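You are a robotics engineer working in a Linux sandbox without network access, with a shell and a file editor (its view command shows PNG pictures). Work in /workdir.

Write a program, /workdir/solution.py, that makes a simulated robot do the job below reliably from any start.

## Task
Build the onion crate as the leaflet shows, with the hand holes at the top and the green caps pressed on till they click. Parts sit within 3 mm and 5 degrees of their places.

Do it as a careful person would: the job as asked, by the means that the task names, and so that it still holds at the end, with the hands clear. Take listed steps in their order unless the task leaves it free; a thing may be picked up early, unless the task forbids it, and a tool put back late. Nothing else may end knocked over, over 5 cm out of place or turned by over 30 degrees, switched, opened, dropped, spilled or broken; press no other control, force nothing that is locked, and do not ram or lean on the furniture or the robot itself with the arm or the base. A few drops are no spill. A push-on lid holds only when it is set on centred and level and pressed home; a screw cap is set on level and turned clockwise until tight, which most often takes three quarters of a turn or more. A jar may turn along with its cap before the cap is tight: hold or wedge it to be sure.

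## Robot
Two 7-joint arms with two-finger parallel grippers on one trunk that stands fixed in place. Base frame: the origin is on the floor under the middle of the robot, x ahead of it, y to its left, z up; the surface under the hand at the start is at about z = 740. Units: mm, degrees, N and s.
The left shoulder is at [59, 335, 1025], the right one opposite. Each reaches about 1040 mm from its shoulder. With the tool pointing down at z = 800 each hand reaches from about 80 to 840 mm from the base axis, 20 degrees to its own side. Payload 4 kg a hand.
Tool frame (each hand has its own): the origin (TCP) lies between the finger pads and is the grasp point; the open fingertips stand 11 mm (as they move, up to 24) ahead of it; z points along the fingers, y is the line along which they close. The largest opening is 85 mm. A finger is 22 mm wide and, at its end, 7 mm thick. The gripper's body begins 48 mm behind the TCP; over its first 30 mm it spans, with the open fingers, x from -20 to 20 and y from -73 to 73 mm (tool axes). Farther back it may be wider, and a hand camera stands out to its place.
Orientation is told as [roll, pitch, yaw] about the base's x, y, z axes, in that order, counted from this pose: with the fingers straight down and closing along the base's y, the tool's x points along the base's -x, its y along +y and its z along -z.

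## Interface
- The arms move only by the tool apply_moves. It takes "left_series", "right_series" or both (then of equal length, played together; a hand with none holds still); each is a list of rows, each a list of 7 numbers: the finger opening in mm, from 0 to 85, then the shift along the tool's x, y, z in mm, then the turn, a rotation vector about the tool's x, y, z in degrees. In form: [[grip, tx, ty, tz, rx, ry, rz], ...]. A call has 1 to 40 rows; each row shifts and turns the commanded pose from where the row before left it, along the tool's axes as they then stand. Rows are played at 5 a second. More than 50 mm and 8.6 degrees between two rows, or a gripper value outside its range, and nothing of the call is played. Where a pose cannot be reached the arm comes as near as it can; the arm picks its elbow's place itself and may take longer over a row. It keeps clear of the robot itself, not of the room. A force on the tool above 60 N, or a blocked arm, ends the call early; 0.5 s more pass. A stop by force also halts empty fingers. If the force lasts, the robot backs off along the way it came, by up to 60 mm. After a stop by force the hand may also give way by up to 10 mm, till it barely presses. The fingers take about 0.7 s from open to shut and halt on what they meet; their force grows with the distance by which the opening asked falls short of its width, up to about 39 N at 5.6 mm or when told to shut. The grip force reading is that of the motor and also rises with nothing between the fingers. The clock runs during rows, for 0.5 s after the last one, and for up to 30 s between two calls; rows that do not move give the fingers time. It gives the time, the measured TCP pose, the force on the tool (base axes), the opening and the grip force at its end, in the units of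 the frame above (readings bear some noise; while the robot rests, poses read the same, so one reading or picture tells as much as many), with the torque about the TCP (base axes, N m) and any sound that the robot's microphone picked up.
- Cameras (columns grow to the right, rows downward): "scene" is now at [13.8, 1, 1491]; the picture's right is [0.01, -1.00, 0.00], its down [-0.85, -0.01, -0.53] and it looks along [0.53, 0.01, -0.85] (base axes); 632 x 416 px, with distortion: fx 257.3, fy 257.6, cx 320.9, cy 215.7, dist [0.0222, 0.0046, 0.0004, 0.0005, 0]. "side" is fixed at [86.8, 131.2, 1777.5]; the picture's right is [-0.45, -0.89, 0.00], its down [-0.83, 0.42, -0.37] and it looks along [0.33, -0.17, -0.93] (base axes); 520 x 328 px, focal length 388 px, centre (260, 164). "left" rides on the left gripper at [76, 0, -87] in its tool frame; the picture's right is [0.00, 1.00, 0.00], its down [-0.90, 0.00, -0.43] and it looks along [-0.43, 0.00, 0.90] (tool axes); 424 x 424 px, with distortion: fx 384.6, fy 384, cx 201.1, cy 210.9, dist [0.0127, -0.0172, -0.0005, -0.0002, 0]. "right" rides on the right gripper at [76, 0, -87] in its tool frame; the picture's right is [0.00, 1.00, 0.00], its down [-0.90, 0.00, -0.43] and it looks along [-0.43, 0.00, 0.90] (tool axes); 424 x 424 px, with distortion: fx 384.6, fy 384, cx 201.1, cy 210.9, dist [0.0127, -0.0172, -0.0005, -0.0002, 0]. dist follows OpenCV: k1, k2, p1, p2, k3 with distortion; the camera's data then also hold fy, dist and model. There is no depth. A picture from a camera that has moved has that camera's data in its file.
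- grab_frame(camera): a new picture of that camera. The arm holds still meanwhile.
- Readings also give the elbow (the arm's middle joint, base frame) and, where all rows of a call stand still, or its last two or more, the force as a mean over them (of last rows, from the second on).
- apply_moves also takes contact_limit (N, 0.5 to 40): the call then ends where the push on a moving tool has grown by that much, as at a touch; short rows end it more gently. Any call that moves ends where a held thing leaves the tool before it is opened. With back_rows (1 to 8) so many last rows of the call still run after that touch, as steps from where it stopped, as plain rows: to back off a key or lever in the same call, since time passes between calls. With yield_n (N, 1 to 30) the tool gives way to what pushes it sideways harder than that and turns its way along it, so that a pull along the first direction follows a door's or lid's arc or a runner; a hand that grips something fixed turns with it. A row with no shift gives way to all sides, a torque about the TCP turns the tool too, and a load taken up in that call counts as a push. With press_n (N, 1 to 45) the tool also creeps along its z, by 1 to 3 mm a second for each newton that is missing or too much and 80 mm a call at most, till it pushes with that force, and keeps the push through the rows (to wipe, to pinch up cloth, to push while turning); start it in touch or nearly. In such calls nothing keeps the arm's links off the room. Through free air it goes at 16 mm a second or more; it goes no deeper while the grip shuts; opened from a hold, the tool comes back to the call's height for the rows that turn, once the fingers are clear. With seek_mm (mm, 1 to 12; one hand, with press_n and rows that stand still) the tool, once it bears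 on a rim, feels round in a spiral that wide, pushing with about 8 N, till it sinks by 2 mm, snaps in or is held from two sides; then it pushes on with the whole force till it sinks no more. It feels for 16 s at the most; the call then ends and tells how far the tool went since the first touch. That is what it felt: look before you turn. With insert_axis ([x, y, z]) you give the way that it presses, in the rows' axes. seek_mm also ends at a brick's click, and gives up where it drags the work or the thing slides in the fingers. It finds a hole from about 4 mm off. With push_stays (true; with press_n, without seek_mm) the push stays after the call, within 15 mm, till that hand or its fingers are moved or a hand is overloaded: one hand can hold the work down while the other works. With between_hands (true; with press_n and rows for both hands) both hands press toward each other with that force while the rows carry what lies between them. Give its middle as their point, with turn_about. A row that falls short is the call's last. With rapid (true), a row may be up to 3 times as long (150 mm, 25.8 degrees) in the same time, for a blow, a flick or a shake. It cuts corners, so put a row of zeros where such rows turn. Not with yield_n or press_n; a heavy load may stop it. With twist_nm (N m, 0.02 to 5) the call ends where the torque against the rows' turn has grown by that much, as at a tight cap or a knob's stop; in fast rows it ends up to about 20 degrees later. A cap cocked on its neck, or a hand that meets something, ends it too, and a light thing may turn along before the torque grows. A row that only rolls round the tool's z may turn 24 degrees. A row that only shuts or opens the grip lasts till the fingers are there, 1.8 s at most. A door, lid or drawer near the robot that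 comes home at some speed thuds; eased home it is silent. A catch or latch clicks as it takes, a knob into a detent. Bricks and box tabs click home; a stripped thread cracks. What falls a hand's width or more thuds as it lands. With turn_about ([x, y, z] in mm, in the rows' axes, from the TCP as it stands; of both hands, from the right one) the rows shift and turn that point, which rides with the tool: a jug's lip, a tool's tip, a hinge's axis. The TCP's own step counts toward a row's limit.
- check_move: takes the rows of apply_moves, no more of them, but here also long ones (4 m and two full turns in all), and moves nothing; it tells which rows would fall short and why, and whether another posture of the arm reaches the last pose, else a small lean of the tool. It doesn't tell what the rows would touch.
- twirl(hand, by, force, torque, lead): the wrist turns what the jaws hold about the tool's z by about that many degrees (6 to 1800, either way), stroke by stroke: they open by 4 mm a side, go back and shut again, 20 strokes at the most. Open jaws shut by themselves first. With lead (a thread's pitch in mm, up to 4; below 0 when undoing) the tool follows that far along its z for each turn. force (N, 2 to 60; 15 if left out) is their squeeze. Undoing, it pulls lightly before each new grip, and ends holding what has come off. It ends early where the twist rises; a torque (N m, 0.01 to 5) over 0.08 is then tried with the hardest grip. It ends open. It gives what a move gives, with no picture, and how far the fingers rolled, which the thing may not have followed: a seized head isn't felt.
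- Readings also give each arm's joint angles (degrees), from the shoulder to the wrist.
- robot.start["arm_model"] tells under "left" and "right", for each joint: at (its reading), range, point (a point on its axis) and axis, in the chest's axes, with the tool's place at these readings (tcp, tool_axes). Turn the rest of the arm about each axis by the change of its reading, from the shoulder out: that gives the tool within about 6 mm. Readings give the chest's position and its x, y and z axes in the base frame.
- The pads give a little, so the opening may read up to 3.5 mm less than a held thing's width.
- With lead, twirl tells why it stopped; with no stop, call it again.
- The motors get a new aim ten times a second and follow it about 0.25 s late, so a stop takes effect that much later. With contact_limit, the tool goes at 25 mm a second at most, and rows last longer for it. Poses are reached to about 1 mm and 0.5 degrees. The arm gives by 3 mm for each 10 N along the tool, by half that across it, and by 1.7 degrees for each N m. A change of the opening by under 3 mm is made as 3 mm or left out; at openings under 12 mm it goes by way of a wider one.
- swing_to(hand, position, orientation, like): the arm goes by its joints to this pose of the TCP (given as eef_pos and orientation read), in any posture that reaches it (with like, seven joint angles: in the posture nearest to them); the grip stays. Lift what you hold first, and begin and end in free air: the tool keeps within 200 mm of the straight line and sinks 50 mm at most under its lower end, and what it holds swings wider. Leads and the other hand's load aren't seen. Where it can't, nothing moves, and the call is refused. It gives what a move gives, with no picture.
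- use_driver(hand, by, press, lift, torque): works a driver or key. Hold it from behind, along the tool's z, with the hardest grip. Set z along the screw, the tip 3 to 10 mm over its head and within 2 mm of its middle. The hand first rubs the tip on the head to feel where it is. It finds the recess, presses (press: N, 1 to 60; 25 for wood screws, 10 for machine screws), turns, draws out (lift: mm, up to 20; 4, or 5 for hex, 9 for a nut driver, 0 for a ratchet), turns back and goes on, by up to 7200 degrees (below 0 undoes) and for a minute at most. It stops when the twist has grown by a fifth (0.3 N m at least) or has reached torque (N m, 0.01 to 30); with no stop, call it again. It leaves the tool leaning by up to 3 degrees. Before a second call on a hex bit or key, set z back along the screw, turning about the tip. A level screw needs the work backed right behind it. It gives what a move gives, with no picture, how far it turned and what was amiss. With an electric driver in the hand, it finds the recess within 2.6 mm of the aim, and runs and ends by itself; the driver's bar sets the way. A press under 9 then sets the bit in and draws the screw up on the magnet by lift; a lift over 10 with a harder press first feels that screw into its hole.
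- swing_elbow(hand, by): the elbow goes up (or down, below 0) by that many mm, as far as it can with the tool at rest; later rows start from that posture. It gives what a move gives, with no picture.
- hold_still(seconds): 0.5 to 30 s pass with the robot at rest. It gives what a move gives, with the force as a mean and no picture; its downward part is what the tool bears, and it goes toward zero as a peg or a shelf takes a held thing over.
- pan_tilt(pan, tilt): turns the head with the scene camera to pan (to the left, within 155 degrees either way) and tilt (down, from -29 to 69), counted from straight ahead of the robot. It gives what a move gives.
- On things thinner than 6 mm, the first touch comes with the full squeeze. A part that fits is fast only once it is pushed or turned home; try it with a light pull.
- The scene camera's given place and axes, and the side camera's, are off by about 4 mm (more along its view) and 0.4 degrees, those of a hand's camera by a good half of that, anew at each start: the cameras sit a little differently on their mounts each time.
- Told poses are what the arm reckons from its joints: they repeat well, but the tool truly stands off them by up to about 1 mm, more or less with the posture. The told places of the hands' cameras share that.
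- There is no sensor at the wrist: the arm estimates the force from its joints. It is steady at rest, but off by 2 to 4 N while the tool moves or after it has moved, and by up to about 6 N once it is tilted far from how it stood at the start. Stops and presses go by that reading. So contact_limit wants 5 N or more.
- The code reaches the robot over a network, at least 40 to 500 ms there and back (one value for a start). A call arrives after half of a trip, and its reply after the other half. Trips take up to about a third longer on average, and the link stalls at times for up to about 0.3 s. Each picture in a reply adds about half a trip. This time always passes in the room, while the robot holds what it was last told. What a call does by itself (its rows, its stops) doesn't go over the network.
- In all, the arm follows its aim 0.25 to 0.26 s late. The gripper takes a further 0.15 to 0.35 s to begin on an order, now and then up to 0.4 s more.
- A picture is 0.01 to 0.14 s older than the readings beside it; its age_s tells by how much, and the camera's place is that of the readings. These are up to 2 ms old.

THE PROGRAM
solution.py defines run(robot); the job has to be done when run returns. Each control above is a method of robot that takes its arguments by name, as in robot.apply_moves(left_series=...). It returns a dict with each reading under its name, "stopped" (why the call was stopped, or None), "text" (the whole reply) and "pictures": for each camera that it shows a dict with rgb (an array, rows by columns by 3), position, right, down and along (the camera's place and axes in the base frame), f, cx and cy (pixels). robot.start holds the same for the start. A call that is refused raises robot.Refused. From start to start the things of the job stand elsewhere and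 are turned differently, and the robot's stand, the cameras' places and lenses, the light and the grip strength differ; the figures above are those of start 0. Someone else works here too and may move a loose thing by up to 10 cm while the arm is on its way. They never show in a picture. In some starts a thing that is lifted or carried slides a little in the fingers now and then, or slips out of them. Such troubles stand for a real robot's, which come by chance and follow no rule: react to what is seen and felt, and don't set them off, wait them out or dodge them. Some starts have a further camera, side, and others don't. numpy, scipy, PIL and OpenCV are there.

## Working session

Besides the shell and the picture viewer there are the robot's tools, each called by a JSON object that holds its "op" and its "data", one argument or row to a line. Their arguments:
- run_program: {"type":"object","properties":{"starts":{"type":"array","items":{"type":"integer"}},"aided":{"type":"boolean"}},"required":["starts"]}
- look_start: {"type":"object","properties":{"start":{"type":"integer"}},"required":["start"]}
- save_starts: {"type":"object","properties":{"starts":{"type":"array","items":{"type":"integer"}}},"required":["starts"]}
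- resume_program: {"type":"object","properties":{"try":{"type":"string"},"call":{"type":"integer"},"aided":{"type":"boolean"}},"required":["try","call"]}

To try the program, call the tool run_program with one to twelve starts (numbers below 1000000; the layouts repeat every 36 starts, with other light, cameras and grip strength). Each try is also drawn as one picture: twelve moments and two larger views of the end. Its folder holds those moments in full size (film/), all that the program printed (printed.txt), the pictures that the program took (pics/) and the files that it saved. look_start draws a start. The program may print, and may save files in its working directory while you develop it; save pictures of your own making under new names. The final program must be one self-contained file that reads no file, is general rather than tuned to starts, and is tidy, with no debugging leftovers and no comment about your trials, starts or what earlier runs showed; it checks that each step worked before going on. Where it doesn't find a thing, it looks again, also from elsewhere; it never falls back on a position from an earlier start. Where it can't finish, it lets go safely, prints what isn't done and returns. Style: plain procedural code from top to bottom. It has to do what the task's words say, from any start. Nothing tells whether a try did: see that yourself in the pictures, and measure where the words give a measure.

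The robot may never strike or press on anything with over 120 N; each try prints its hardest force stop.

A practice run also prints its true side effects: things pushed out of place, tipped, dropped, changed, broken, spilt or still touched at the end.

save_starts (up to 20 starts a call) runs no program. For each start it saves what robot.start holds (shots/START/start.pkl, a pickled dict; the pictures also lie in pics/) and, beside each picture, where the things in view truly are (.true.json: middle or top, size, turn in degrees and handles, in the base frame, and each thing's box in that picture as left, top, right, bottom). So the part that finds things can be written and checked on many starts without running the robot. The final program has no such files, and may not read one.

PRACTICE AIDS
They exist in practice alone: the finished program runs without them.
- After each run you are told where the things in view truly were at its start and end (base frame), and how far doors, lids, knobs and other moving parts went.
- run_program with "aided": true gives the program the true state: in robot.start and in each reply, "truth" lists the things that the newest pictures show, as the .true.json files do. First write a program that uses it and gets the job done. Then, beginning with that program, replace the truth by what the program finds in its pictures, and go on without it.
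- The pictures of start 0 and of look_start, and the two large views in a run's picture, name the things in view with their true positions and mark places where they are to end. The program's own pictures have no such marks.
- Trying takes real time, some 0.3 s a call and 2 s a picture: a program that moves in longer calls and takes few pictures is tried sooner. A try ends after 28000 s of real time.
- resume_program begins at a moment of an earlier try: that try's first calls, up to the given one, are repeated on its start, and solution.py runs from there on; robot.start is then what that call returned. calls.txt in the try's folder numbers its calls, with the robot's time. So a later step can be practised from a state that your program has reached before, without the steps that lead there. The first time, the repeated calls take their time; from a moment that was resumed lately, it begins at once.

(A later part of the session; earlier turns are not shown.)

```bash
cd /workdir && sed -n 420,860p solution.py
```

```text
    """Move the bodies till the edges of their parts lie on those in the pictures.

    A body of views corrects their cameras. Each part gets how much of its edges should show as
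    "shown", and the share of that which was found as "found".
    """
    parts = [m for b in bodies for m in b["members"] if "kind" in m] + list(fixed)
    spread = np.concatenate([b["spread"] for b in bodies])
    for reach in reaches:
        rows, offsets, weights, shares, owners = [], [], [], [], []
        for view in views:
            edges = visible_edges(view, parts)
            offset, sure = match_edges(view, edges, reach)
            row = np.zeros((len(offset), 6 * len(bodies)))
            for k, b in enumerate(bodies):
                moved = np.array([is_among(part, b["members"]) - is_among(view, b["members"]) for part in parts])
                about = view["pose"] if b["about"] is None else stepped(b["about"], b["step"])
                motion = pixel_motion(view, edges["points"], about)
                row[:, 6 * k:6 * k + 6] = np.einsum("ni,nij->nj", edges["normal"], motion) * moved[edges["owner"], None]
            rows.append(row), offsets.append(offset), weights.append(sure * edges["weight"])
            shares.append(edges["weight"]), owners.append(edges["owner"])
        row, offset, weight, share, owner = (np.concatenate(c) for c in (rows, offsets, weights, shares, owners))
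        so_far = np.concatenate([b["step"] for b in bodies])
        change = np.zeros(len(spread))
        for tolerance in reach * np.array([0.6, 0.45, 0.3, 0.25, 0.25]):
            miss = offset - row @ change
            trust = weight / (1 + (miss / tolerance) ** 2) ** 2
            normal = (row.T * trust) @ row + np.diag(spread ** -2)
            change = np.linalg.solve(normal, (row.T * trust) @ offset - so_far / spread ** 2)
        for k, b in enumerate(bodies):
            move_body(b, (so_far + change)[6 * k:6 * k + 6])
    hit = (np.abs(offset - row @ change) < 1.0) & (weight > 0.1 * share)
    for k, part in enumerate(parts):
        part["shown"] = share[owner == k].sum()
        part["found"] = (share * hit)[owner == k].sum() / max(part["shown"], 10)


def edge_maps(view):
    """The strength of the picture's edges for each of eight directions, from 0 to 1."""
    if "edge maps" not in view:
        gx = cv2.Sobel(view["image"], cv2.CV_32F, 1, 0) / 4
        gy = cv2.Sobel(view["image"], cv2.CV_32F, 0, 1) / 4
        xx, xy, yy = (product @ np.ones(3, np.float32) for product in (gx * gx, gx * gy, gy * gy))
        strength = np.maximum(np.sqrt(xx + yy) - 1.5 * view["noise"], 0)
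        strength /= strength + 0.07
        angles = np.arange(8, dtype=np.float32)[:, None, None] * np.float32(np.pi / 8)
        share = (xx * np.cos(angles) ** 2 + xy * np.sin(2 * angles) + yy * np.sin(angles) ** 2) / (xx + yy + 1e-9)
        view["edge maps"] = strength * share * share * share
    return view["edge maps"]


def sector_of(run_x, run_y):
    """Which of the eight edge maps shows an edge that runs this way in the picture."""
    return (np.arctan2(run_x, -run_y) * np.float32(8 / np.pi) + 8.5).astype(int) % 8


def widened(maps, grain):
    """Edge maps that forgive a miss of about half a grain, in pixels, and are empty at the border."""
    width = 2 * int(grain / 2) + 1
    maps = np.array([cv2.GaussianBlur(cv2.dilate(m, np.ones((width, width))), (0, 0), grain / 3) for m in maps])
    maps[:, [0, -1]] = maps[:, :, [0, -1]] = 0
    return maps


def support(view, maps, poses, points, directions, weights):
    """For each of many poses, how well the edge maps bear out edge points that are given in its frame."""
    cameras = np.float32(view["lens"] @ (inv(view["pose"]) @ poses)[:, :3])
    points, directions = np.float32(np.c_[points, np.ones(len(points))].T), np.float32(directions.T)
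    scores = []
    for chunk in np.array_split(cameras, len(cameras) // 200 + 1):
        (x, y, z), (dx, dy, dz) = (chunk @ points).swapaxes(0, 1), (chunk[:, :, :3] @ directions).swapaxes(0, 1)
        x, y = x / np.maximum(z, 1), y / np.maximum(z, 1)
        column, row = np.clip(x + 0.5, 0, maps.shape[2] - 1).astype(int), np.clip(y + 0.5, 0, maps.shape[1] - 1).astype(int)
        scores.append(maps[sector_of(dx - x * dz, dy - y * dz), row, column] @ np.float32(weights))
    return np.concatenate(scores)


def best_step(views, parts, about, spans, grain):
    """Of a grid of steps about a frame, within spans each way, the one that lays the parts' edges best."""
    seen = [(view, visible_edges(view, parts)) for view in views]
    seen = [(view, edges) for view, edges in seen if len(edges["owner"]) > 5]
    if not seen:
        return np.zeros(6)
    speeds = [np.percentile(norm(pixel_motion(view, edges["points"], about), axis=1), 85, axis=0) for view, edges in seen]
    sweep = np.array(spans) * np.max(speeds, axis=0)
    while np.prod(2 * np.ceil(sweep / grain) + 1) > 30000:
        grain *= 1.15
    grid = np.array(list(itertools.product(*[np.linspace(-span, span, 2 * int(count) + 1)
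                                             for span, count in zip(spans, np.ceil(sweep / grain))])))
    poses, score = about @ frames(grid) @ inv(about), 0
    for view, edges in seen:
        every = len(edges["owner"]) * len(grid) // 5000000 + 1
        score += every * support(view, widened(edge_maps(view), grain), poses,
                                 *(edges[key][::every] for key in ("points", "directions", "weight")))
    return grid[np.argmax(score * (1 - 0.04 * norm(grid / (np.array(spans) + 1e-6), axis=1)))]


def search(views, b, spans, grain=3.0):
    """Move a body of parts by the step that lays its edges best."""
    step = best_step(views, b["members"], stepped(b["about"], b["step"]), spans, grain)
    move_body(b, step_of(stepped(stepped(np.eye(4), b["step"]), step)))


def locate(views, members, about, spread, spans, doubtful=0.93):
    """Fit parts where they are thought to be and, if in doubt, where a search puts them; keep the better."""
    near = body(members, about, spread)
    fit(views, [near], reaches=(3, 2.5))
    scores = [(part["found"], part["shown"]) for part in members]
    if share_found(members) < doubtful:
        before = share_found(members)
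        wide = body(members, stepped(about, near["step"]), spread)
        search(views, wide, spans, 2.0)
        fit(views, [body(members, stepped(wide["about"], wide["step"]), 2 * np.array(spread))], reaches=(4, 3, 2.5))
        if share_found(members) < before + 0.04:
            move_body(near, near["step"])
            for part, score in zip(members, scores):
                part["found"], part["shown"] = score
    return share_found(members)


def at_edges(maps, edges):
    column, row = np.round(edges["pixels"]).astype(int).T
    return maps[sector_of(*edges["tangent"].T), row, column]


def tell_which_way_round(views, part, margin):
    """Turn a part's pose to a look-alike, if the pictures show its grooves or hole there better by a margin."""
    poses = [part["pose"]] + [part["pose"] @ turn for turn in LOOK_ALIKES.get(part["kind"], [])]
    scores = np.r_[margin, np.zeros(len(poses) - 1)]
    for view in views:
        maps = widened(edge_maps(view), 2.0)
        for k, part["pose"] in enumerate(poses):
            edges = visible_edges(view, [part])
            scores[k] += (edges["weight"] + edges["size"]) / 2 @ (at_edges(maps, edges) - 0.35)
    part["pose"] = poses[scores.argmax()]


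def share_found(parts):
    return sum(part["found"] * part["shown"] for part in parts) / max(sum(part["shown"] for part in parts), 1)


# ---------------------------------------------------------------- finding things by colour

def colour_maps(view):
    """How much each pixel looks like wood, the pale table, a dark mat or a green cap."""
    if "colours" not in view:
        height, width = view["image"].shape[:2]
        pixels = np.stack(np.meshgrid(np.arange(0, width, 6), np.arange(0, height, 6)), -1).reshape(-1, 2)
        places = at_height(view, pixels, TABLE)
        ahead = (places[:, 0] > 150) & (places[:, 0] < 900) & (np.abs(places[:, 1]) < 600)
        colours = lookup(view["image"], pixels[ahead] if ahead.sum() > 200 else pixels)
        white = np.median(colours[colours[:, 2] >= np.percentile(colours[:, 2], 75)], axis=0)
        red, green, blue = np.moveaxis(view["image"] / white, 2, 0)
        wood = np.clip(((red - blue) / (red + blue + 0.1) - 0.05) / 0.08, 0, 1)
        bright = np.clip(((red + green + blue) / 3 - 0.5) / 0.2, 0, 1)
        view["colours"] = {"wood": wood, "pale": (1 - wood) * bright, "dark": (1 - wood) * (1 - bright),
                           "green": (green - np.maximum(red, blue)) / (green + 0.08)}
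    return view["colours"]


def ring(box, margin, spacing=30.0):
    """Points round the top of a box, that far outside its edge."""
    x0, x1, y0, y1, _, z = box
    outline = rectangle((x0 + x1) / 2, (y0 + y1) / 2, (x1 - x0) / 2 + margin, (y1 - y0) / 2 + margin, z)
    return along_edges(outline, spacing, 5.0)[0]


def colour_marks(kind):
    """Points in a thing's frame, and the colour that is to be seen at them."""
    box = SHAPES[kind]["boxes"][0]
    if kind == "leaflet":
        pictures = [(9, 79, -152, -49, 0), (25, 72, 66, 140, 0)]
        upright = LEAFLET_LEAN @ frame(turn=(0, -90, 0))
        return [(colour, apply(upright, np.vstack([ring((*p[:4], 0, 0), margin, 15.0) for p in pictures])))
                for colour, margin in (("wood", -9), ("pale", 18))]
    if kind == "board":
        return [("wood", np.vstack([ring(box, -7), ring(box, -50)])), ("pale", ring(box, 14))]
    wood = [apply(pose, SHAPES[name]["middle"] + along) for name, pose in LAID_OUT[kind]
            for along in np.outer((-0.7, 0, 0.7), np.eye(3)[2 if name == "post" else 0])
            * np.ptp(SHAPES[name]["wire"], axis=0) / 2]
    return [("dark", ring(box, -7)), ("pale", ring(box, 12)), ("wood", np.array(wood))]


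def find_by_colour(view, kind, z, low, high):
    """The level pose, between two corners (x, y, yaw), at which a thing's colours match best."""
    maps, marks = colour_maps(view), colour_marks(kind)
    for step in (np.array([14.0, 14.0, 9.0]), np.array([3.0, 3.0, 1.5])):
        xs, ys, yaws = (np.arange(a, b + s / 2, s) for a, b, s in zip(low, high, step))
        places = np.array([(x, y, z) for x in xs for y in ys], np.float32)
        blurred = {colour: cv2.GaussianBlur(maps[colour], (0, 0), step[0] / 9) for colour, _ in marks}
        scores = np.array([np.mean([lookup(blurred[colour], project(view, places[:, None] + apply(
            level(0, 0, 0, yaw), points))).mean(1) for colour, points in marks], axis=0) for yaw in yaws])
        turn, place = np.nonzero(scores >= scores.max() - (0.02 if step[0] < 5 else 0))
        best = np.c_[places[place, :2], yaws[turn]].mean(0)
        low, high = best - 1.3 * step, best + 1.3 * step
    return level(best[0], best[1], z, best[2]), scores.max()


def greenness(view):
    return np.clip(colour_maps(view)["green"] / 0.12, 0, 1).astype(np.float32)


def green_spots(view):
    """About where the caps lie that a picture shows."""
    grid = np.moveaxis(np.mgrid[120:950:2.5, -700:700:2.5, MAT + 11:MAT + 12][..., 0], 0, -1)
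    pixels = project(view, grid)
    green = cv2.GaussianBlur(lookup(greenness(view), pixels) * in_picture(view, pixels, 1), (0, 0), 2.6)
    spots = []
    for spot in grid[(green > 0.42) & (green == cv2.dilate(green, np.ones((11, 11))))]:
        x, y, _ = apply(inv(job["leaflet"]["pose"]), spot)
        if (x < 0 or abs(y) > 330) and all(norm(spot - other) > 15 for other in spots):
            spots.append(spot)
    return spots


def greenest_point(views, near, others):
    """The middle of a cap about this point, at any height, that isn't one of the others; or None."""
    grid = np.mgrid[-70:71:2.5, -70:71:2.5, TABLE + 11.5:TABLE + 150:2.5].reshape(3, -1).T + near * (1, 1, 0)
    for other in others:
        grid = grid[norm(grid - other, axis=1) > 20]
    score = np.zeros(len(grid))
    for view in views:
        radius = 12 * view["lens"][0, 0] / norm(near - view["pose"][:3, 3])
        pixels = project(view, grid)
        green = greenness(view)
        for other in others:
            size = 14 * view["lens"][0, 0] / norm(other - view["pose"][:3, 3])
            cv2.circle(green, np.clip(project(view, other), -999, 999).astype(int), int(size), 0, -1)
        score += lookup(cv2.GaussianBlur(green, (0, 0), 0.55 * radius), pixels) * in_picture(view, pixels)
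    best = np.argmax(score - norm(grid - near, axis=1) / 120)
    return grid[best] if score[best] > 1.1 else None


def cap_pose(middle, axis):
    """The pose of a cap with this middle and axis; its y axis is level."""
    pose = level(*middle, np.degrees(np.arctan2(axis[1], axis[0]))) @ frame(turn=(0, angle_between(axis, UP), 0))
    return pose @ frame(-SHAPES["cap"]["middle"])


def hole_direction(views, middle):
    """Which way a cap's dark hole faces; or None if no picture shows it."""
    count = np.arange(900) + 0.5
    z, angle = 1 - count / 450, count * np.pi * (3 - np.sqrt(5))
    ways = np.c_[np.sqrt(1 - z * z) * np.cos(angle), np.sqrt(1 - z * z) * np.sin(angle), z]
    u = unit(np.cross(ways, UP))
    spokes = np.stack([np.cos(a) * u + np.sin(a) * np.cross(ways, u) for a in np.arange(10) * np.pi / 5], 1)
    mouths = middle + 11.5 * ways[:, None]
    score = np.zeros(len(ways))
    for view in views:
        sight = unit(view["pose"][:3, 3] - middle)
        inside, round_it = (project(view, mouths + radius * spokes) for radius in (2.0, 6.3))
        hole, face = (lookup(view["image"][..., 1], pixels) for pixels in (inside, round_it))
        darkness = np.clip(1 - hole.mean(1) / (np.sort(face, axis=1)[:, 2] + 0.01), 0, 1)
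        in_sight = (ways @ sight > 0.3) & unhidden(view, mouths[:, 0]) & (lookup(greenness(view), round_it).mean(1) > 0.7)
        score += darkness ** 2 * in_sight
    return unit((score[:, None] * ways)[score > 0.8 * score.max()].sum(0)) if score.max() > 0.3 ** 2 else None


def outline_misfits(view, middle, axes):
    """How badly a cap's green outline in a picture fits each of these axes, whatever its place and size."""
    angles = np.arange(72) * np.pi / 36
    normals = np.c_[np.cos(angles), np.sin(angles)] @ np.linalg.svd((middle - view["pose"][:3, 3])[None])[2][1:]
    spokes = normals[::2]
    points = middle + np.arange(8, 17, 0.2)[:, None, None] * spokes
    green = lookup(view["image"], project(view, points)) @ (-0.5, 1, -0.5)
    outside, contrast = green[-8:].mean(0), green[:8].mean(0) - green[-8:].mean(0)
    clear = unhidden(view, points[-1]) & (contrast > 0.015)
    if clear.sum() < 20:
        return np.zeros(len(axes))
    seen = 8 + 0.2 * np.clip((green - outside)[:, clear] / contrast[clear], 0, 1).sum(0)
    along = np.clip(axes @ normals.T, -1, 1)
    extent = np.max([r * np.sqrt(1 - along ** 2) + (z - 11.5) * along for r, z in CAP_PROFILE], axis=0)
    miss = seen - (extent[:, :, None] / np.maximum(normals @ spokes[clear].T, 1e-3)).min(1)
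    free = np.c_[spokes[clear], np.ones(len(seen))]
    return np.minimum((miss - miss @ free @ np.linalg.pinv(free)) ** 2, 1).mean(1)


def cap_axis(views, middle):
    """Which way a cap's top points: away from its hole or, if that faces down, as its outline tells."""
    hole = hole_direction(views, middle)
    if hole is not None:
        return -hole
    axes = np.array([UP] + [(level(0, 0, 0, yaw) @ frame(turn=(0, tilt, 0)))[:3, 2]
                            for tilt in (62, 82) for yaw in range(0, 360, 10)])
    misfits = sum(outline_misfits(view, middle, axes) for view in views)
    return axes[misfits.argmin()]


# ---------------------------------------------------------------- moving

OTHER = {"left": "right", "right": "left"}
SIDE = {"left": 1, "right": -1}
SAFE_HEIGHT = TABLE + 168
LOW_HEIGHT = TABLE + 42
AT_THE_SIDE = {"left": ([400.0, 520.0, TABLE + 340], 90), "right": ([400.0, -520.0, TABLE + 340], -90)}
HOME_JOINTS = {"left": [-13, 31, -50, 81, 24, 79, 90], "right": [2, 21, -38, 83, 13, 80, 90]}

job = {}


class Setback(Exception):
    """A step has not worked and must be started afresh."""


def tool_pose(position, yaw=0.0, lean=(0, 0)):
    """A tool pose that points down, leant about its level axes and then turned by yaw."""
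    pose = level(*position, yaw) @ frame(turn=(*lean, 0))
    pose[:3, :3] = pose[:3, :3] @ FINGERS_DOWN
    return pose


def yaw_and_lean(pose):
    x, y, z, w = Rotation.from_matrix(pose[:3, :3] @ FINGERS_DOWN).as_quat()
    yaw = np.degrees(2 * np.arctan2(z, w))
    rest = level(0, 0, 0, -yaw)[:3, :3] @ pose[:3, :3] @ FINGERS_DOWN
    return yaw, Rotation.from_matrix(rest).as_rotvec(degrees=True)[:2]


def measured(hand):
    pose = frame(job["now"][hand + "_eef_pos"])
    pose[:3, :3] = Rotation.from_euler("xyz", job["now"][hand + "_orientation"], degrees=True).as_matrix() @ FINGERS_DOWN
    return pose


def opening(hand):
    return job["now"][hand + "_finger_gap"]


def posture(hand, pose):
    """The arm's wrist and elbow for a tool pose, its last joint's angle, and how near its limits it is."""
    shoulder = job[hand]["shoulder"]
    wrist = pose[:3, 3] - 310 * pose[:3, 2]
    span = norm(wrist - shoulder)
    way = (wrist - shoulder) / span
    along = min((421 ** 2 - 314 ** 2 + span ** 2) / (2 * span), 421)
    outward = unit(np.array([-way[1], way[0], 0]))
    raised = UP / norm(way[:2]) - way * way[2] / norm(way[:2])
    elbow = shoulder + along * way + np.sqrt(421 ** 2 - along ** 2) * (0.97 * raised + 0.24 * SIDE[hand] * outward)
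    forearm = unit(wrist - elbow) @ pose[:3, :3]
    pitch, roll = np.degrees(np.arccos(forearm[2])), np.degrees(np.arctan2(forearm[1], forearm[0]))
    over = np.array([(span - 680) / 45, (280 - span) / 33, (pitch - 98) / 16, (35 - pitch) / 20, (abs(roll) - 135) / 25])
    return {"wrist": wrist, "elbow": elbow, "roll": roll, "strain": max(over.max(), 0)}


def arms_apart(hand, pose, other_pose):
    """About how much room there is between the two arms with their tools at these poses."""
    arms = []
    for name, tool in ((hand, pose), (OTHER[hand], other_pose)):
        arm = posture(name, tool)
        arms.append(np.vstack([apply(tool, [(0, 0, -20), (55, 0, -100), (0, 0, -90), (10, 0, -200)]),
                               np.linspace(arm["wrist"], arm["elbow"], 5)]))
    return norm(arms[0][:, None] - arms[1], axis=2).min() - 130


def load_points(kind, in_hand):
    """The corners of a held part in the tool frame, with room for it to slide a little."""
    return apply(in_hand, box_corners(SHAPES[kind]["bounds"])) + (0, 0, 12)


def underside(hand):
    """Points in the tool frame that tell how low the hand and what it holds reach."""
    points = box_corners(hand_boxes(opening(hand)))
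    part = job[hand]["holds"]
    if part is None:
        return np.vstack([points, box_corners(hand_boxes(job[hand]["grip"]))])
    return np.vstack([points, load_points(part["kind"], job[hand]["in hand"])])


def raised(pose, points):
    """The pose, lifted as far as needed to keep these points above everything on the table."""
    return shifted(pose, UP * max(SAFE_HEIGHT - apply(pose, points)[:, 2].min(), 0))


def chance_of_loss(points):
    """How likely a cap that fell at these points could not be got back: out of the crate, from the
    floor, or from between the crate and the leaflet."""
    inside = (np.abs(apply(inv(job["board"]["pose"]), points)[:, :2]) < (118, 78)).all(1)
    to_the_edge = points[:, 0] - front_edge()
    to_the_leaflet = -apply(LEAFLET_LEAN @ inv(job["leaflet"]["pose"]), points)[:, 0]
    return (0.03 + 0.6 * inside + 0.45 * np.clip((110 - to_the_edge) / 130, 0, 1) ** 2
            + 0.3 * np.clip((170 - to_the_leaflet) / 120, 0, 1) ** 2)


def cap_route(hand, start, goal):
    """The points that a carried cap is to pass: in from the table's edge, then the safest way round the crate."""
    board, shoulder = job["board"]["pose"], job[hand]["shoulder"]
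    outside = apply(board, [(1.4 * x, 1.7 * y, start[2] - board[2, 3]) for x, y in CORNERS])
    x, y = front_edge() + 200, outside[:, 1].min()
    first = [start]
    if start[0] < x - 40 and start[1] < y < goal[1]:
        first += [(start[0], min(start[1], y - 100), start[2]), (x, y - 100, start[2])]
    near = [point for point in outside if norm(point - shoulder) < max(norm(goal - shoulder), 680)]
    routes = [np.array([*first, *by, goal]) for count in range(3) for by in itertools.permutations(near, count)]
    return min(routes, key=lambda route: sum(norm(b - a) * chance_of_loss(np.linspace(a, b, 60)).mean()
                                             for a, b in zip(route, route[1:])))


def kept_low(path, start, points, cap):
    """The path, no higher than its start for as long as there is room: a cap that falls from high up rolls far."""
    floor = max(LOW_HEIGHT, apply(start, points)[:, 2].min())
    low = [shifted(pose, UP * min(floor - apply(pose, points)[:, 2].min(), 0)) for pose in path]
    room = max(clearance(low[0], 26, others_than(cap), 16) - 1, 8)
    for k, (a, b) in enumerate(zip(low, low[1:])):
        if any(clearance(stepped(a, t / 3 * step_of(inv(a) @ b)), 26, others_than(cap), room) < room for t in (1, 2, 3)):
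            return low[:k + 1] + path[k:]
    return low


def over_the_top(hand, start, goal, points, load=None):
    """Poses from start to goal at a safe height, turning the way round that the wrist allows."""
    is_cap = load is not None and load["kind"] == "cap"
    a, b = raised(start, points), raised(goal, points)
    (yaw_a, lean_a), (yaw_b, lean_b) = yaw_and_lean(a), yaw_and_lean(b)
    stations = cap_route(hand, a[:3, 3], b[:3, 3]) if is_cap else np.array([a[:3, 3], b[:3, 3]])
    along = np.r_[0, np.cumsum(norm(np.diff(stations, axis=0), axis=1) + 1e-6)]
    short = wrap(yaw_b - yaw_a)
    paths = []
    for turn in (short, short - np.copysign(360, short)):
        count = int(max(along[-1] / 45, np.hypot(turn, norm(lean_b - lean_a)) / 8)) + 1
        paths.append([raised(tool_pose([np.interp(t * along[-1], along, column) for column in stations.T], yaw_a + t * turn,
                                       lean_a + t * (lean_b - lean_a)), points) for t in np.linspace(0, 1, count + 1)])
    jumps = [np.abs(np.diff([posture(hand, pose)["roll"] for pose in path])).max() > 180 for path in paths]
    path = paths[int(jumps[0] and not jumps[1])]
    return kept_low(path, start, points, load) if is_cap else path


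def rows_through(start, poses, grip, stride=48.0, turn=8.4):
    """Rows that lead from a pose through the given ones in straight lines."""
    rows = []
    for pose in poses:
        step = step_of(inv(start) @ pose)
        count = int(np.ceil(max(norm(step[:3]) / stride, norm(step[3:]) / turn) - 1e-3))
        for k in range(count):
            shift = frame(turn=-step[3:] * k / count)[:3, :3] @ step[:3] / count
            rows.append([float(v) for v in (grip, *shift, *step[3:] / count)])
        start = pose if count else start
    return rows


def can_reach(hand, poses):
    """Whether the arm can pass through these poses from where it is."""
    rows = rows_through(job[hand]["aim"], poses, job[hand]["grip"], 1000, 90)
```

```bash
cd /workdir && sed -n 860,1300p solution.py
```

```text
    rows = rows_through(job[hand]["aim"], poses, job[hand]["grip"], 1000, 90)
    reply = job["robot"].check_move(**{hand + "_series": rows}) if rows else {}
    return not reply.get(hand + " hand would fall short")


def is_astray(hand, distance, angle):
    off = step_of(inv(job[hand]["aim"]) @ measured(hand))
    return norm(off[:3]) > distance or norm(off[3:]) > angle


def is_holding(hand):
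    return abs(opening(hand) - job[hand]["width"] + 0.5) < 3


def move(hand, poses, stride=48.0, rest=0, **options):
    """Move through poses and then rest for some rows. Returns whether the hand got there."""
    state = job[hand]
    rows = rows_through(state["aim"], poses, state["grip"], stride) + [[float(state["grip"])] + [0.0] * 6] * rest
    for first in range(0, len(rows), 40):
        trail = list(itertools.accumulate(np.array(rows[first:first + 40])[:, 1:], stepped, initial=state["aim"]))
        reply = job["now"] = job["robot"].apply_moves(**{hand + "_series": rows[first:first + 40]}, **options)
        job["heard"] += str(reply.get("heard", ""))
        arrived = not reply["stopped"] and not any("out of reach" in key for key in reply)
        touched = options and reply["stopped"] and "measured" not in reply["stopped"]
        state["aim"] = trail[-1] if arrived else point_on_line(trail, measured(hand)) if touched else measured(hand)
        if not options and is_astray(hand, 5, 2):
            job["now"] = job["robot"].hold_still(seconds=0.8)
            if is_astray(hand, 5, 2):
                state["aim"], arrived = measured(hand), arrived and not is_astray(hand, 14, 5)
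        if state["holds"] is not None and not is_holding(hand):
            raise Setback(f"the {state['holds']['kind']} slipped from the fingers")
        if not arrived:
            return False
    return True


def point_on_line(trail, pose):
    """The pose on the line of a straight trail that is nearest to the given one."""
    nearest = min(trail, key=lambda other: norm((other - pose)[:3, 3]))
    way = unit((trail[-1] - trail[0])[:3, 3])
    return shifted(nearest, way * (way @ (pose - nearest)[:3, 3]))


def set_grip(hand, grip):
    job[hand]["grip"] = grip
    return move(hand, [], rest=4)


def move_by(hand, shift, **options):
    return move(hand, [shifted(job[hand]["aim"], shift)], **options)


def rise(hand):
    """Straight up, till the hand and what it holds are above everything on the table."""
    return move(hand, [raised(job[hand]["aim"], underside(hand))], rest=2)


def park(hand):
    """Out to the hand's own side, clear of the scene camera's view and of the other arm."""
    arrived = move(hand, over_the_top(hand, job[hand]["aim"], tool_pose(*AT_THE_SIDE[hand]), underside(hand)))
    at_ease = np.abs(np.subtract(job["now"][hand + "_joint angles"], job[hand]["home"])).max() < 50
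    if not (arrived and at_ease or swing_home(hand) or arrived):
        raise Setback(f"the {hand} arm did not get to the side")


def swing_home(hand):
    """By the joints to the side, in the posture from which the wrist turns freely. Returns whether there was a way."""
    position, yaw = AT_THE_SIDE[hand]
    for height in (position[2], position[2] + 120):
        move_by(hand, UP * max(height - job[hand]["aim"][2, 3], 0))
        try:
            job["now"] = job["robot"].swing_to(hand=hand, position=position, orientation=[0, 0, yaw], like=HOME_JOINTS[hand])
        except job["robot"].Refused:
            continue
        job[hand].update(aim=tool_pose(position, yaw), home=job["now"][hand + "_joint angles"])
        return True
    return False


def travel(hand, goal, rest=0):
    """To a pose, over the top of everything; if the arm sticks on the way, anew from the side."""
    for last_try in (False, True):
        path = over_the_top(hand, job[hand]["aim"], goal, underside(hand), job[hand]["holds"])
        if move(hand, path, rest=rest) and (norm(path[-1] - goal) < 0.1 or move(hand, [goal], stride=25, rest=rest)):
            return True
        if not last_try:
            park(hand)
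    return False


def clearance(pose, grip, things, enough=10.0):
    """How near the hand at a pose comes to the table and to these things, up to a distance that is enough.
    The hand comes from above, so a rail on the crate counts as a wall."""
    boxes, back = hand_boxes(grip), inv(pose)
    corners = box_corners(boxes)
    low, high = corners.min(0) - enough, corners.max(0) + enough
    room = min(apply(pose, corners)[:, 2].min() - TABLE, enough)
    for thing in things:
        form = SHAPES["wall" if thing["kind"] == "rail" and thing.get("placed") else thing["kind"]]
        place = back @ thing["pose"]
        outline = apply(place, form["outline"])
        if room > 0 and (outline.max(0) > low).all() and (outline.min(0) < high).all():
            wire = apply(place, form["wire"])
            room = min(room, distance_to_boxes(wire[((wire > low) & (wire < high)).all(1)], boxes),
                       distance_to_boxes((corners - place[:3, 3]) @ place[:3, :3], form["boxes"]))
    return room


def is_inside(part, things, depth):
    """Whether a part reaches deeper than this into one of these things, above the mats."""
    wire = apply(part["pose"], SHAPES[part["kind"]]["wire"])
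    wire = wire[wire[:, 2] > MAT - depth]
    return any(distance_to_boxes(apply(inv(thing["pose"]), wire), SHAPES[thing["kind"]]["boxes"] + (depth, -depth) * 3) == 0
               for thing in things)


# ---------------------------------------------------------------- looking

def look(camera):
    """A new picture. A hand's picture also tells where its tool, and so what it holds, truly is."""
    reply = job["robot"].grab_frame(camera=camera)
    picture = reply["pictures"][camera]
    view = make_view(camera, picture, job[camera]["correction"] if camera in OTHER else np.eye(4), job["things"], [])
    for hand in OTHER:
        boxes = hand_boxes(opening(hand))
        if hand == camera:
            view["tool"] = view["told"] @ inv(CAMERA_ON_TOOL)
            view["hands"].append((view["tool"], boxes[:10]))
        else:
            view["hands"].append((measured(hand), boxes))
    return view


def aimed_at(target, distance, yaw, lean):
    """The tool pose that puts the target in the middle of its camera's picture."""
    camera = tool_pose((0, 0, 0), yaw, lean) @ CAMERA_ON_TOOL
    return tool_pose(target - distance * camera[:3, 2] - camera[:3, 3], yaw, lean)


def go_to_view(hand, target, distance, misfit, others=None):
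    """Bring a hand's camera to a good place to see a target from; misfit rates a line of sight."""
    others = [job[OTHER[hand]]["aim"]] if others is None else others
    points = underside(hand)
    here = posture(hand, job[hand]["aim"])["roll"]
    camera = job[hand]["aim"] @ CAMERA_ON_TOOL
    sight = target - camera[:3, 3]
    choices = []
    if angle_between(sight, camera[:3, 2]) < 11 and norm(sight) > distance - 50:
        choices.append((misfit(unit(sight)) + abs(norm(sight) - distance) / 100, job[hand]["aim"]))
    for yaw, lean_x, lean_y in itertools.product(range(0, 360, 15), (-36, -18, 0, 18, 36), (-45, -30, -15, 0, 15, 30)):
        nearest = aimed_at(target, distance, yaw, (lean_x, lean_y))
        sight = (nearest @ CAMERA_ON_TOOL)[:3, 2]
        cost = misfit(sight) + np.hypot(lean_x, lean_y) / 100
        for farther in (0, 70, 140):
            pose = shifted(nearest, -farther * sight)
            arm = posture(hand, pose)
            if arm["strain"] < 0.8 and apply(pose, points)[:, 2].min() > SAFE_HEIGHT - 2:
                effort = 2 * arm["strain"] ** 2 + abs(arm["roll"] - here) / 400 + norm((pose - job[hand]["aim"])[:3, 3]) / 1000
                choices.append((cost + farther / 100 + effort, pose))
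    for last_try in (False, True):
        clear = (pose for _, pose in sorted(choices, key=lambda choice: choice[0])
                 if min(arms_apart(hand, pose, other) for other in others) > 50
                 and clearance(pose, 85, [job["leaflet"]], 31) > 30)
        for pose in itertools.islice(clear, 6):
            if can_reach(hand, thinned(over_the_top(hand, job[hand]["aim"], pose, points))):
                return travel(hand, pose, rest=2)
        if not last_try:
            park(hand)
    return False


def views_round(target, distance, slant):
    """Pictures of a place from four sides, taken by the nearer hand at this slant from straight down."""
    hand = "left" if target[1] > 0 else "right"
    park(OTHER[hand])
    job[hand]["grip"] = 85
    ahead = np.degrees(np.arctan2(*(target - job[hand]["shoulder"])[1::-1]))
    views = []
    for side in (45, 135, 225, 315)[::1 if posture(hand, job[hand]["aim"])["roll"] < 0 else -1]:
        wanted = (level(0, 0, 0, ahead + side) @ frame(turn=(0, -slant, 0)))[:3, :3] @ -UP

        def misfit(sight):
            eye = {"pose": frame(target - distance * sight), "hands": [], "parts": crate_parts() + [job["leaflet"]]}
            off = angle_between(sight, wanted)
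            return (off / 20) ** 2 + (4 if off > 60 or not unhidden(eye, target[None])[0] else 0)

        if go_to_view(hand, target, distance, misfit):
            views.append(look(hand))
    return views


def thinned(path):
    return path[:-1:4] + path[-1:]


# ---------------------------------------------------------------- getting to know the table

def resting(part, across=3.0, turn=2.0):
    """A body for a part that stands on something: it can only have shifted and turned level."""
    return body([part], frame(middle_of(part)), (across, across, 0.02, 0.15, 0.15, turn))


def wake_up(robot):
    """Note where the arms are."""
    start = robot.start
    job.clear()
    job.update(robot=robot, now=start, things=[], lost=[], heard="")
    chest = from_axes(start["chest position"], start["chest axes"])
    for hand in OTHER:
        job[hand] = {"aim": measured(hand), "grip": 85, "holds": None, "correction": np.eye(4),
                     "home": HOME_JOINTS[hand], "shoulder": apply(chest, start["arm_model"][hand]["point"][1])}


def survey(pan, tilt):
    """Find the board, the two mats with their parts, the leaflet and the caps in a scene picture."""
    job["now"] = job["robot"].pan_tilt(pan=pan, tilt=tilt)
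    job.update(things=[], lost=[])
    view = look("scene")
    for kind, z, low, high in (("board", TABLE + 18, (250, -350, -90), (820, 350, 81)),
                               ("left mat", MAT, (150, 0, -27), (620, 620, 27)),
                               ("right mat", MAT, (230, -620, -27), (700, 0, 27))):
        pose, score = find_by_colour(view, kind, z, low, high)
        if score < 0.6:
            raise Setback(f"the {kind} was not found")
        job[kind] = new_part(kind, pose)
        job[kind]["parts"] = [new_part(name, pose @ place) for name, place in LAID_OUT.get(kind, [])]
        job["things"] += [job[kind]] + job[kind]["parts"]
    x, y = job["board"]["pose"][:2, 3]
    pose, _ = find_by_colour(view, "leaflet", TABLE, (x + 60, y - 250, -27), (x + 350, y + 250, 27))
    job["leaflet"] = new_part("leaflet", pose @ LEAFLET_LEAN)
    job["things"].append(job["leaflet"])
    note_caps(view)


def loose(kind):
    return [thing for thing in job["things"] if thing["kind"] == kind and not thing.get("placed")]


def crate_parts():
    return [job["board"]] + [thing for thing in job["things"] if thing.get("placed")]


def forget(part):
    job["things"][:] = others_than(part)


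def others_than(part):
    return [thing for thing in job["things"] if thing is not part]


def lose(part):
    """A loose part is no longer where it was thought to be."""
    if part.get("placed") or is_among(part, job["lost"]):
        return
    part.update(seen=False, losses=part.get("losses", 0) + 1)
    if part["kind"] != "cap":
        forget(part)
        job["lost"].append(part)


def note_caps(view):
    """Add the caps that a picture shows and that aren't known yet."""
    for spot in green_spots(view):
        known = [middle_of(cap) for cap in job["things"] if cap["kind"] == "cap"]
        if all(norm(np.cross(middle - spot, unit(spot - view["pose"][:3, 3]))) > 20 for middle in known):
            job["things"].append(new_part("cap", cap_pose(spot, UP)))


def calibrate(hand):
    """Look at the hand's own mat from several sides, to place its parts and the camera on its mount."""
    park(OTHER[hand])
    mat = job[hand + " mat"]
    target = np.mean([middle_of(part) for part in mat["parts"]], axis=0)
    together = body([mat] + mat["parts"], frame(target), (15, 15, 0, 0, 0, 3))
    mount = body([], None, (2.5, 2.5, 3.5, 0.3, 0.3, 0.3))
    for roll, aside in ((120, 0), (85, 50), (20, -60), (-50, 60), (-125, -50)):
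        poses = [aimed_at(target, 310, yaw, (0, 0)) @ frame((0, aside, 0)) for yaw in range(0, 360, 5)]
        pose = min(poses, key=lambda p: abs(posture(hand, p)["roll"] + SIDE[hand] * roll))
        if posture(hand, pose)["strain"] > 1 or not travel(hand, raised(pose, underside(hand)), rest=3):
            continue
        view = look(hand)
        mount["members"].append(view), mount["start"].append(view["told"])
        move_body(mount, mount["step"])
        if len(mount["members"]) == 1:
            search([view], together, (22, 22, 0, 0, 0, 3), 5.0)
            search([view], together, (4, 4, 0, 0, 0, 1), 2.0)
        fit(mount["members"], [together, mount], reaches=(7, 5, 3.5, 2.5))
    if len(mount["members"]) < 2 or share_found(mat["parts"]) < 0.6:
        raise Setback(f"the parts on the {hand} mat were not found")
    fit(mount["members"], [mount] + [resting(part, 1.0, 1.0) for part in mat["parts"]], reaches=(3.5, 2.5, 2.5))
    job[hand]["correction"] = frame(mount["step"][:3], mount["step"][3:])
    for part in mat["parts"]:
        part["home"] = part["pose"]


def inspect_cap(cap):
    """Look at a cap from all round, to see where it lies and which way up.
    It counts as seen if it was in the middle of the pictures, and is forgotten if it is gone."""
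    views = views_round(middle_of(cap), 300, 42)
    others = [middle_of(thing) for thing in others_than(cap) if thing["kind"] == "cap"]
    middle = greenest_point(views, middle_of(cap), others)
    if middle is None:
        return forget(cap)
    cap.update(seen=norm(middle - middle_of(cap)) < 45, pose=cap_pose(middle, UP))
    locate(views, [cap], frame(middle), (2, 2, 1.5, 0, 0, 0), (6, 6, 6, 0, 0, 0), 0.85)
    middle = middle_of(cap)
    axis = cap_axis(views, middle)
    if axis[2] < 0.99:
        cap["pose"] = cap_pose(middle, axis)
        fit(views, [body([cap], frame(middle), (1, 1, 1, 5, 5, 5))], reaches=(2.5, 2.5))
        axis = cap["pose"][:3, 2]
        cap["pose"] = cap_pose(middle_of(cap), axis if axis[2] > -0.98 else -UP)


# ---------------------------------------------------------------- choosing a grasp

def grip(axes, width, gap, points, depth, lifts, asides=(0,)):
    """A way to hold a part: the axes along which the fingers may close, the part's width there, the
    opening that goes round it, the points that they may grip as (cost, x, z), how far the fingertips
    go past such a point, by how much the grip may be shallower where there is no room, and by how
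    much the point may be off the middle of the pads."""
    return {"axes": axes, "width": width, "gap": gap, "points": points, "depth": depth, "lifts": lifts, "asides": asides}


def either_side(z, *alongs):
    return [((x / 45) ** 2, x, z) for x in sorted({sign * along for along in alongs for sign in (1, -1)})]


POST_POINTS = [(0, 0, 82), (1.5, 0, 55), (2, 0, 25), (3, 0, 96), (3, 0, 7)]
GRIPS = {
    "post": [grip([X, Y], 24, 42, POST_POINTS, 19.5, (0, 6, 12, 18)),
             grip([X, Y], 24, 31, [(cost + 2, x, z) for cost, x, z in POST_POINTS], 4, (0, 5, 8, 11))],
    "end board": [grip([Y], 7, 26, either_side(78, 0, 12, 24, 36, 46), 20, (0, 8, 16, 24)),
                  grip([Z], 66, 73, either_side(33, 0, 8), 2.2, (0, 1, 2)),
                  grip([Z], 16, 23, either_side(94, 0, 8), 2.2, (0, 1, 2)),
                  grip([Y], 7, 22, [(3, 0, 20), (3, 40, 20), (3, -40, 20), (3, 40, 51), (3, -40, 51)], 12, (0, 8, 16))],
    "slat": [grip([Y], 7, 18, either_side(16, 0, 15, 30, 50, 85), 12, (0, 4, 8, 12, 17)),
             grip([Z], 27, 37, either_side(17, 0, 25, 52), 2.2, (0, 1, 2)),
             grip([Z], 34, 40, either_side(17, 89), 2.2, (0, 1, 2))],
    "rail": [grip([Y], 26, 34, either_side(5, 0, 20, 50, 75, 108), 9, (0, 2, 4, 6, 8)),
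             grip([Z], 10, 20, either_side(5, 0, 40, 75), 11, (0, 4, 8, 13))],
    "cap": [grip([level(0, 0, 0, a)[:3, 0] for a in range(0, 180, 15)], 24, 36, [(0, 0, 11.5)], 8, (0, 2, 4, 6)),
            grip([frame(turn=(a, 0, 0))[:3, 1] for a in range(15, 180, 15)], 25, 38, [(2, 0, 11.5)], 8, (0, 2, 4, 6, 8))],
}
USUAL_HAND = {"post": "right", "end board": "right", "slat": "left", "rail": "left", "cap": "right"}


def between_fingers(y):
    """The way up that passes between fingers which close along y."""
    return unit(UP - y * y[2])


def grasps_of(part, grips):
    """Tool poses for gripping a part as it lies, each with a cost for leaning and being off its middle.
    A leaning finger's corner goes no deeper than an upright finger's tip."""
    for how in grips:
        for axis, sign in itertools.product(how["axes"], (1, -1)):
            y = sign * part["pose"][:3, :3] @ axis
            up = between_fingers(y)
            leans = range(-60, 61, 5 if part["kind"] == "cap" and part["pose"][2, 2] < 0.9 else 10)
            for lean, (cost, x, z) in itertools.product(leans if abs(y[2]) < 0.72 else (), how["points"]):
                corner = how["depth"] * np.cos(np.radians(lean)) + 11 * np.sin(np.radians(abs(lean)))
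                point = apply(part["pose"], (x, 0, z)) + up * max(corner - max(how["depth"], 10 * (how["depth"] > 5)), 0)
                tool = from_axes(point, [np.cross(up, y), y, -up]) @ frame(turn=(0, lean, 0))
                for aside in how["asides"]:
                    yield (cost + (lean / 30) ** 2 + 10 * abs(y[2]) + abs(aside) / 5, how,
                           tool @ frame((aside, 0, how["depth"] - fingertip(how["width"]))))


def reach_strain(hand, pose, points):
    return max(posture(hand, tool)["strain"] for tool in (pose, raised(pose, points)))


def ways_to_carry(hand, parts, goals, count=6, grips=None):
    """The best ways to take one of these parts to a goal, within reach and touching nothing.

    goals(part, grasp) lists where a part may go when it is held so, as (cost, pose).
    """
    choices = []
    for part in parts:
        for cost, how, pick in grasps_of(part, grips or GRIPS[part["kind"]]):
            grasp = inv(part["pose"]) @ pick
            points = np.vstack([box_corners(hand_boxes(how["gap"])), load_points(part["kind"], inv(grasp))])
            strain = reach_strain(hand, pick, points)
            picks = functools.cache(functools.partial(free_picks, part, how, pick))
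            for extra, goal in goals(part, grasp) if strain < 1 else ():
                put = goal @ grasp
                put_strain = reach_strain(hand, put, points) if put[2, 2] < -0.3 else 1
                if put_strain < 1:
                    choices.append({"cost": cost + extra + 2 * (strain ** 2 + put_strain ** 2), "part": part,
                                    "how": how, "picks": picks, "goal": goal, "points": points})
    ways = []
    for way in itertools.islice((way for way in sorted(choices, key=lambda way: way["cost"]) if way["picks"]()), 600):
        if len(ways) >= count and way["cost"] > ways[count - 1]["cost"]:
            break
        if find_room(way):
            ways = sorted(ways + [way], key=lambda way: way["cost"])
    return ways[:count]


def room_round(part, how, tool):
    return min(clearance(tool, gap, others_than(part)) for gap in (how["gap"], how["width"]))


def free_picks(part, how, deepest):
    """The depths of a grip at which the hand touches nothing, as (lift, tool pose, room)."""
    picks = [(lift, backed_off(deepest, lift)) for lift in how["lifts"]]
    picks = [(lift, pick, room_round(part, how, pick)) for lift, pick in picks if clearance(pick, how["gap"], [part]) > 1.2]
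    return [(lift, pick, room) for lift, pick, room in picks if room > 1.2]


def find_room(way):
    """Settle on the deepest grip at which the hand touches nothing, neither taking nor putting."""
    for lift, pick, room in way["picks"]():
        grasp = inv(way["part"]["pose"]) @ pick
        room = min(room, room_round(way["part"], way["how"], way["goal"] @ grasp))
        if room > 1.2:
            way.update(pick=pick, grasp=grasp, cost=way["cost"] + max(0.5 - room / 10, 0) + lift / 30)
            return True
    return False


# ---------------------------------------------------------------- taking a part, and letting it go

def steer(hand, tool, wanted, gain=1.0):
    """The pose to ask for, so that the tool, now truly at one pose, comes to the wanted one."""
    job[hand]["aim"] = tool
    return stepped(tool, gain * step_of(inv(tool) @ wanted))


def backed_off(tool, distance):
    return shifted(tool, distance * between_fingers(tool[:3, 1]))


def hover_over(hand, way):
    """Open the hand high over a part; the other hand makes way if need be."""
    hover = raised(backed_off(way["pick"], 50), box_corners(hand_boxes(60)))
    if arms_apart(hand, hover, job[OTHER[hand]]["aim"]) < 80:
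        park(OTHER[hand])
    job[hand]["grip"] = 60
    return travel(hand, hover)
```

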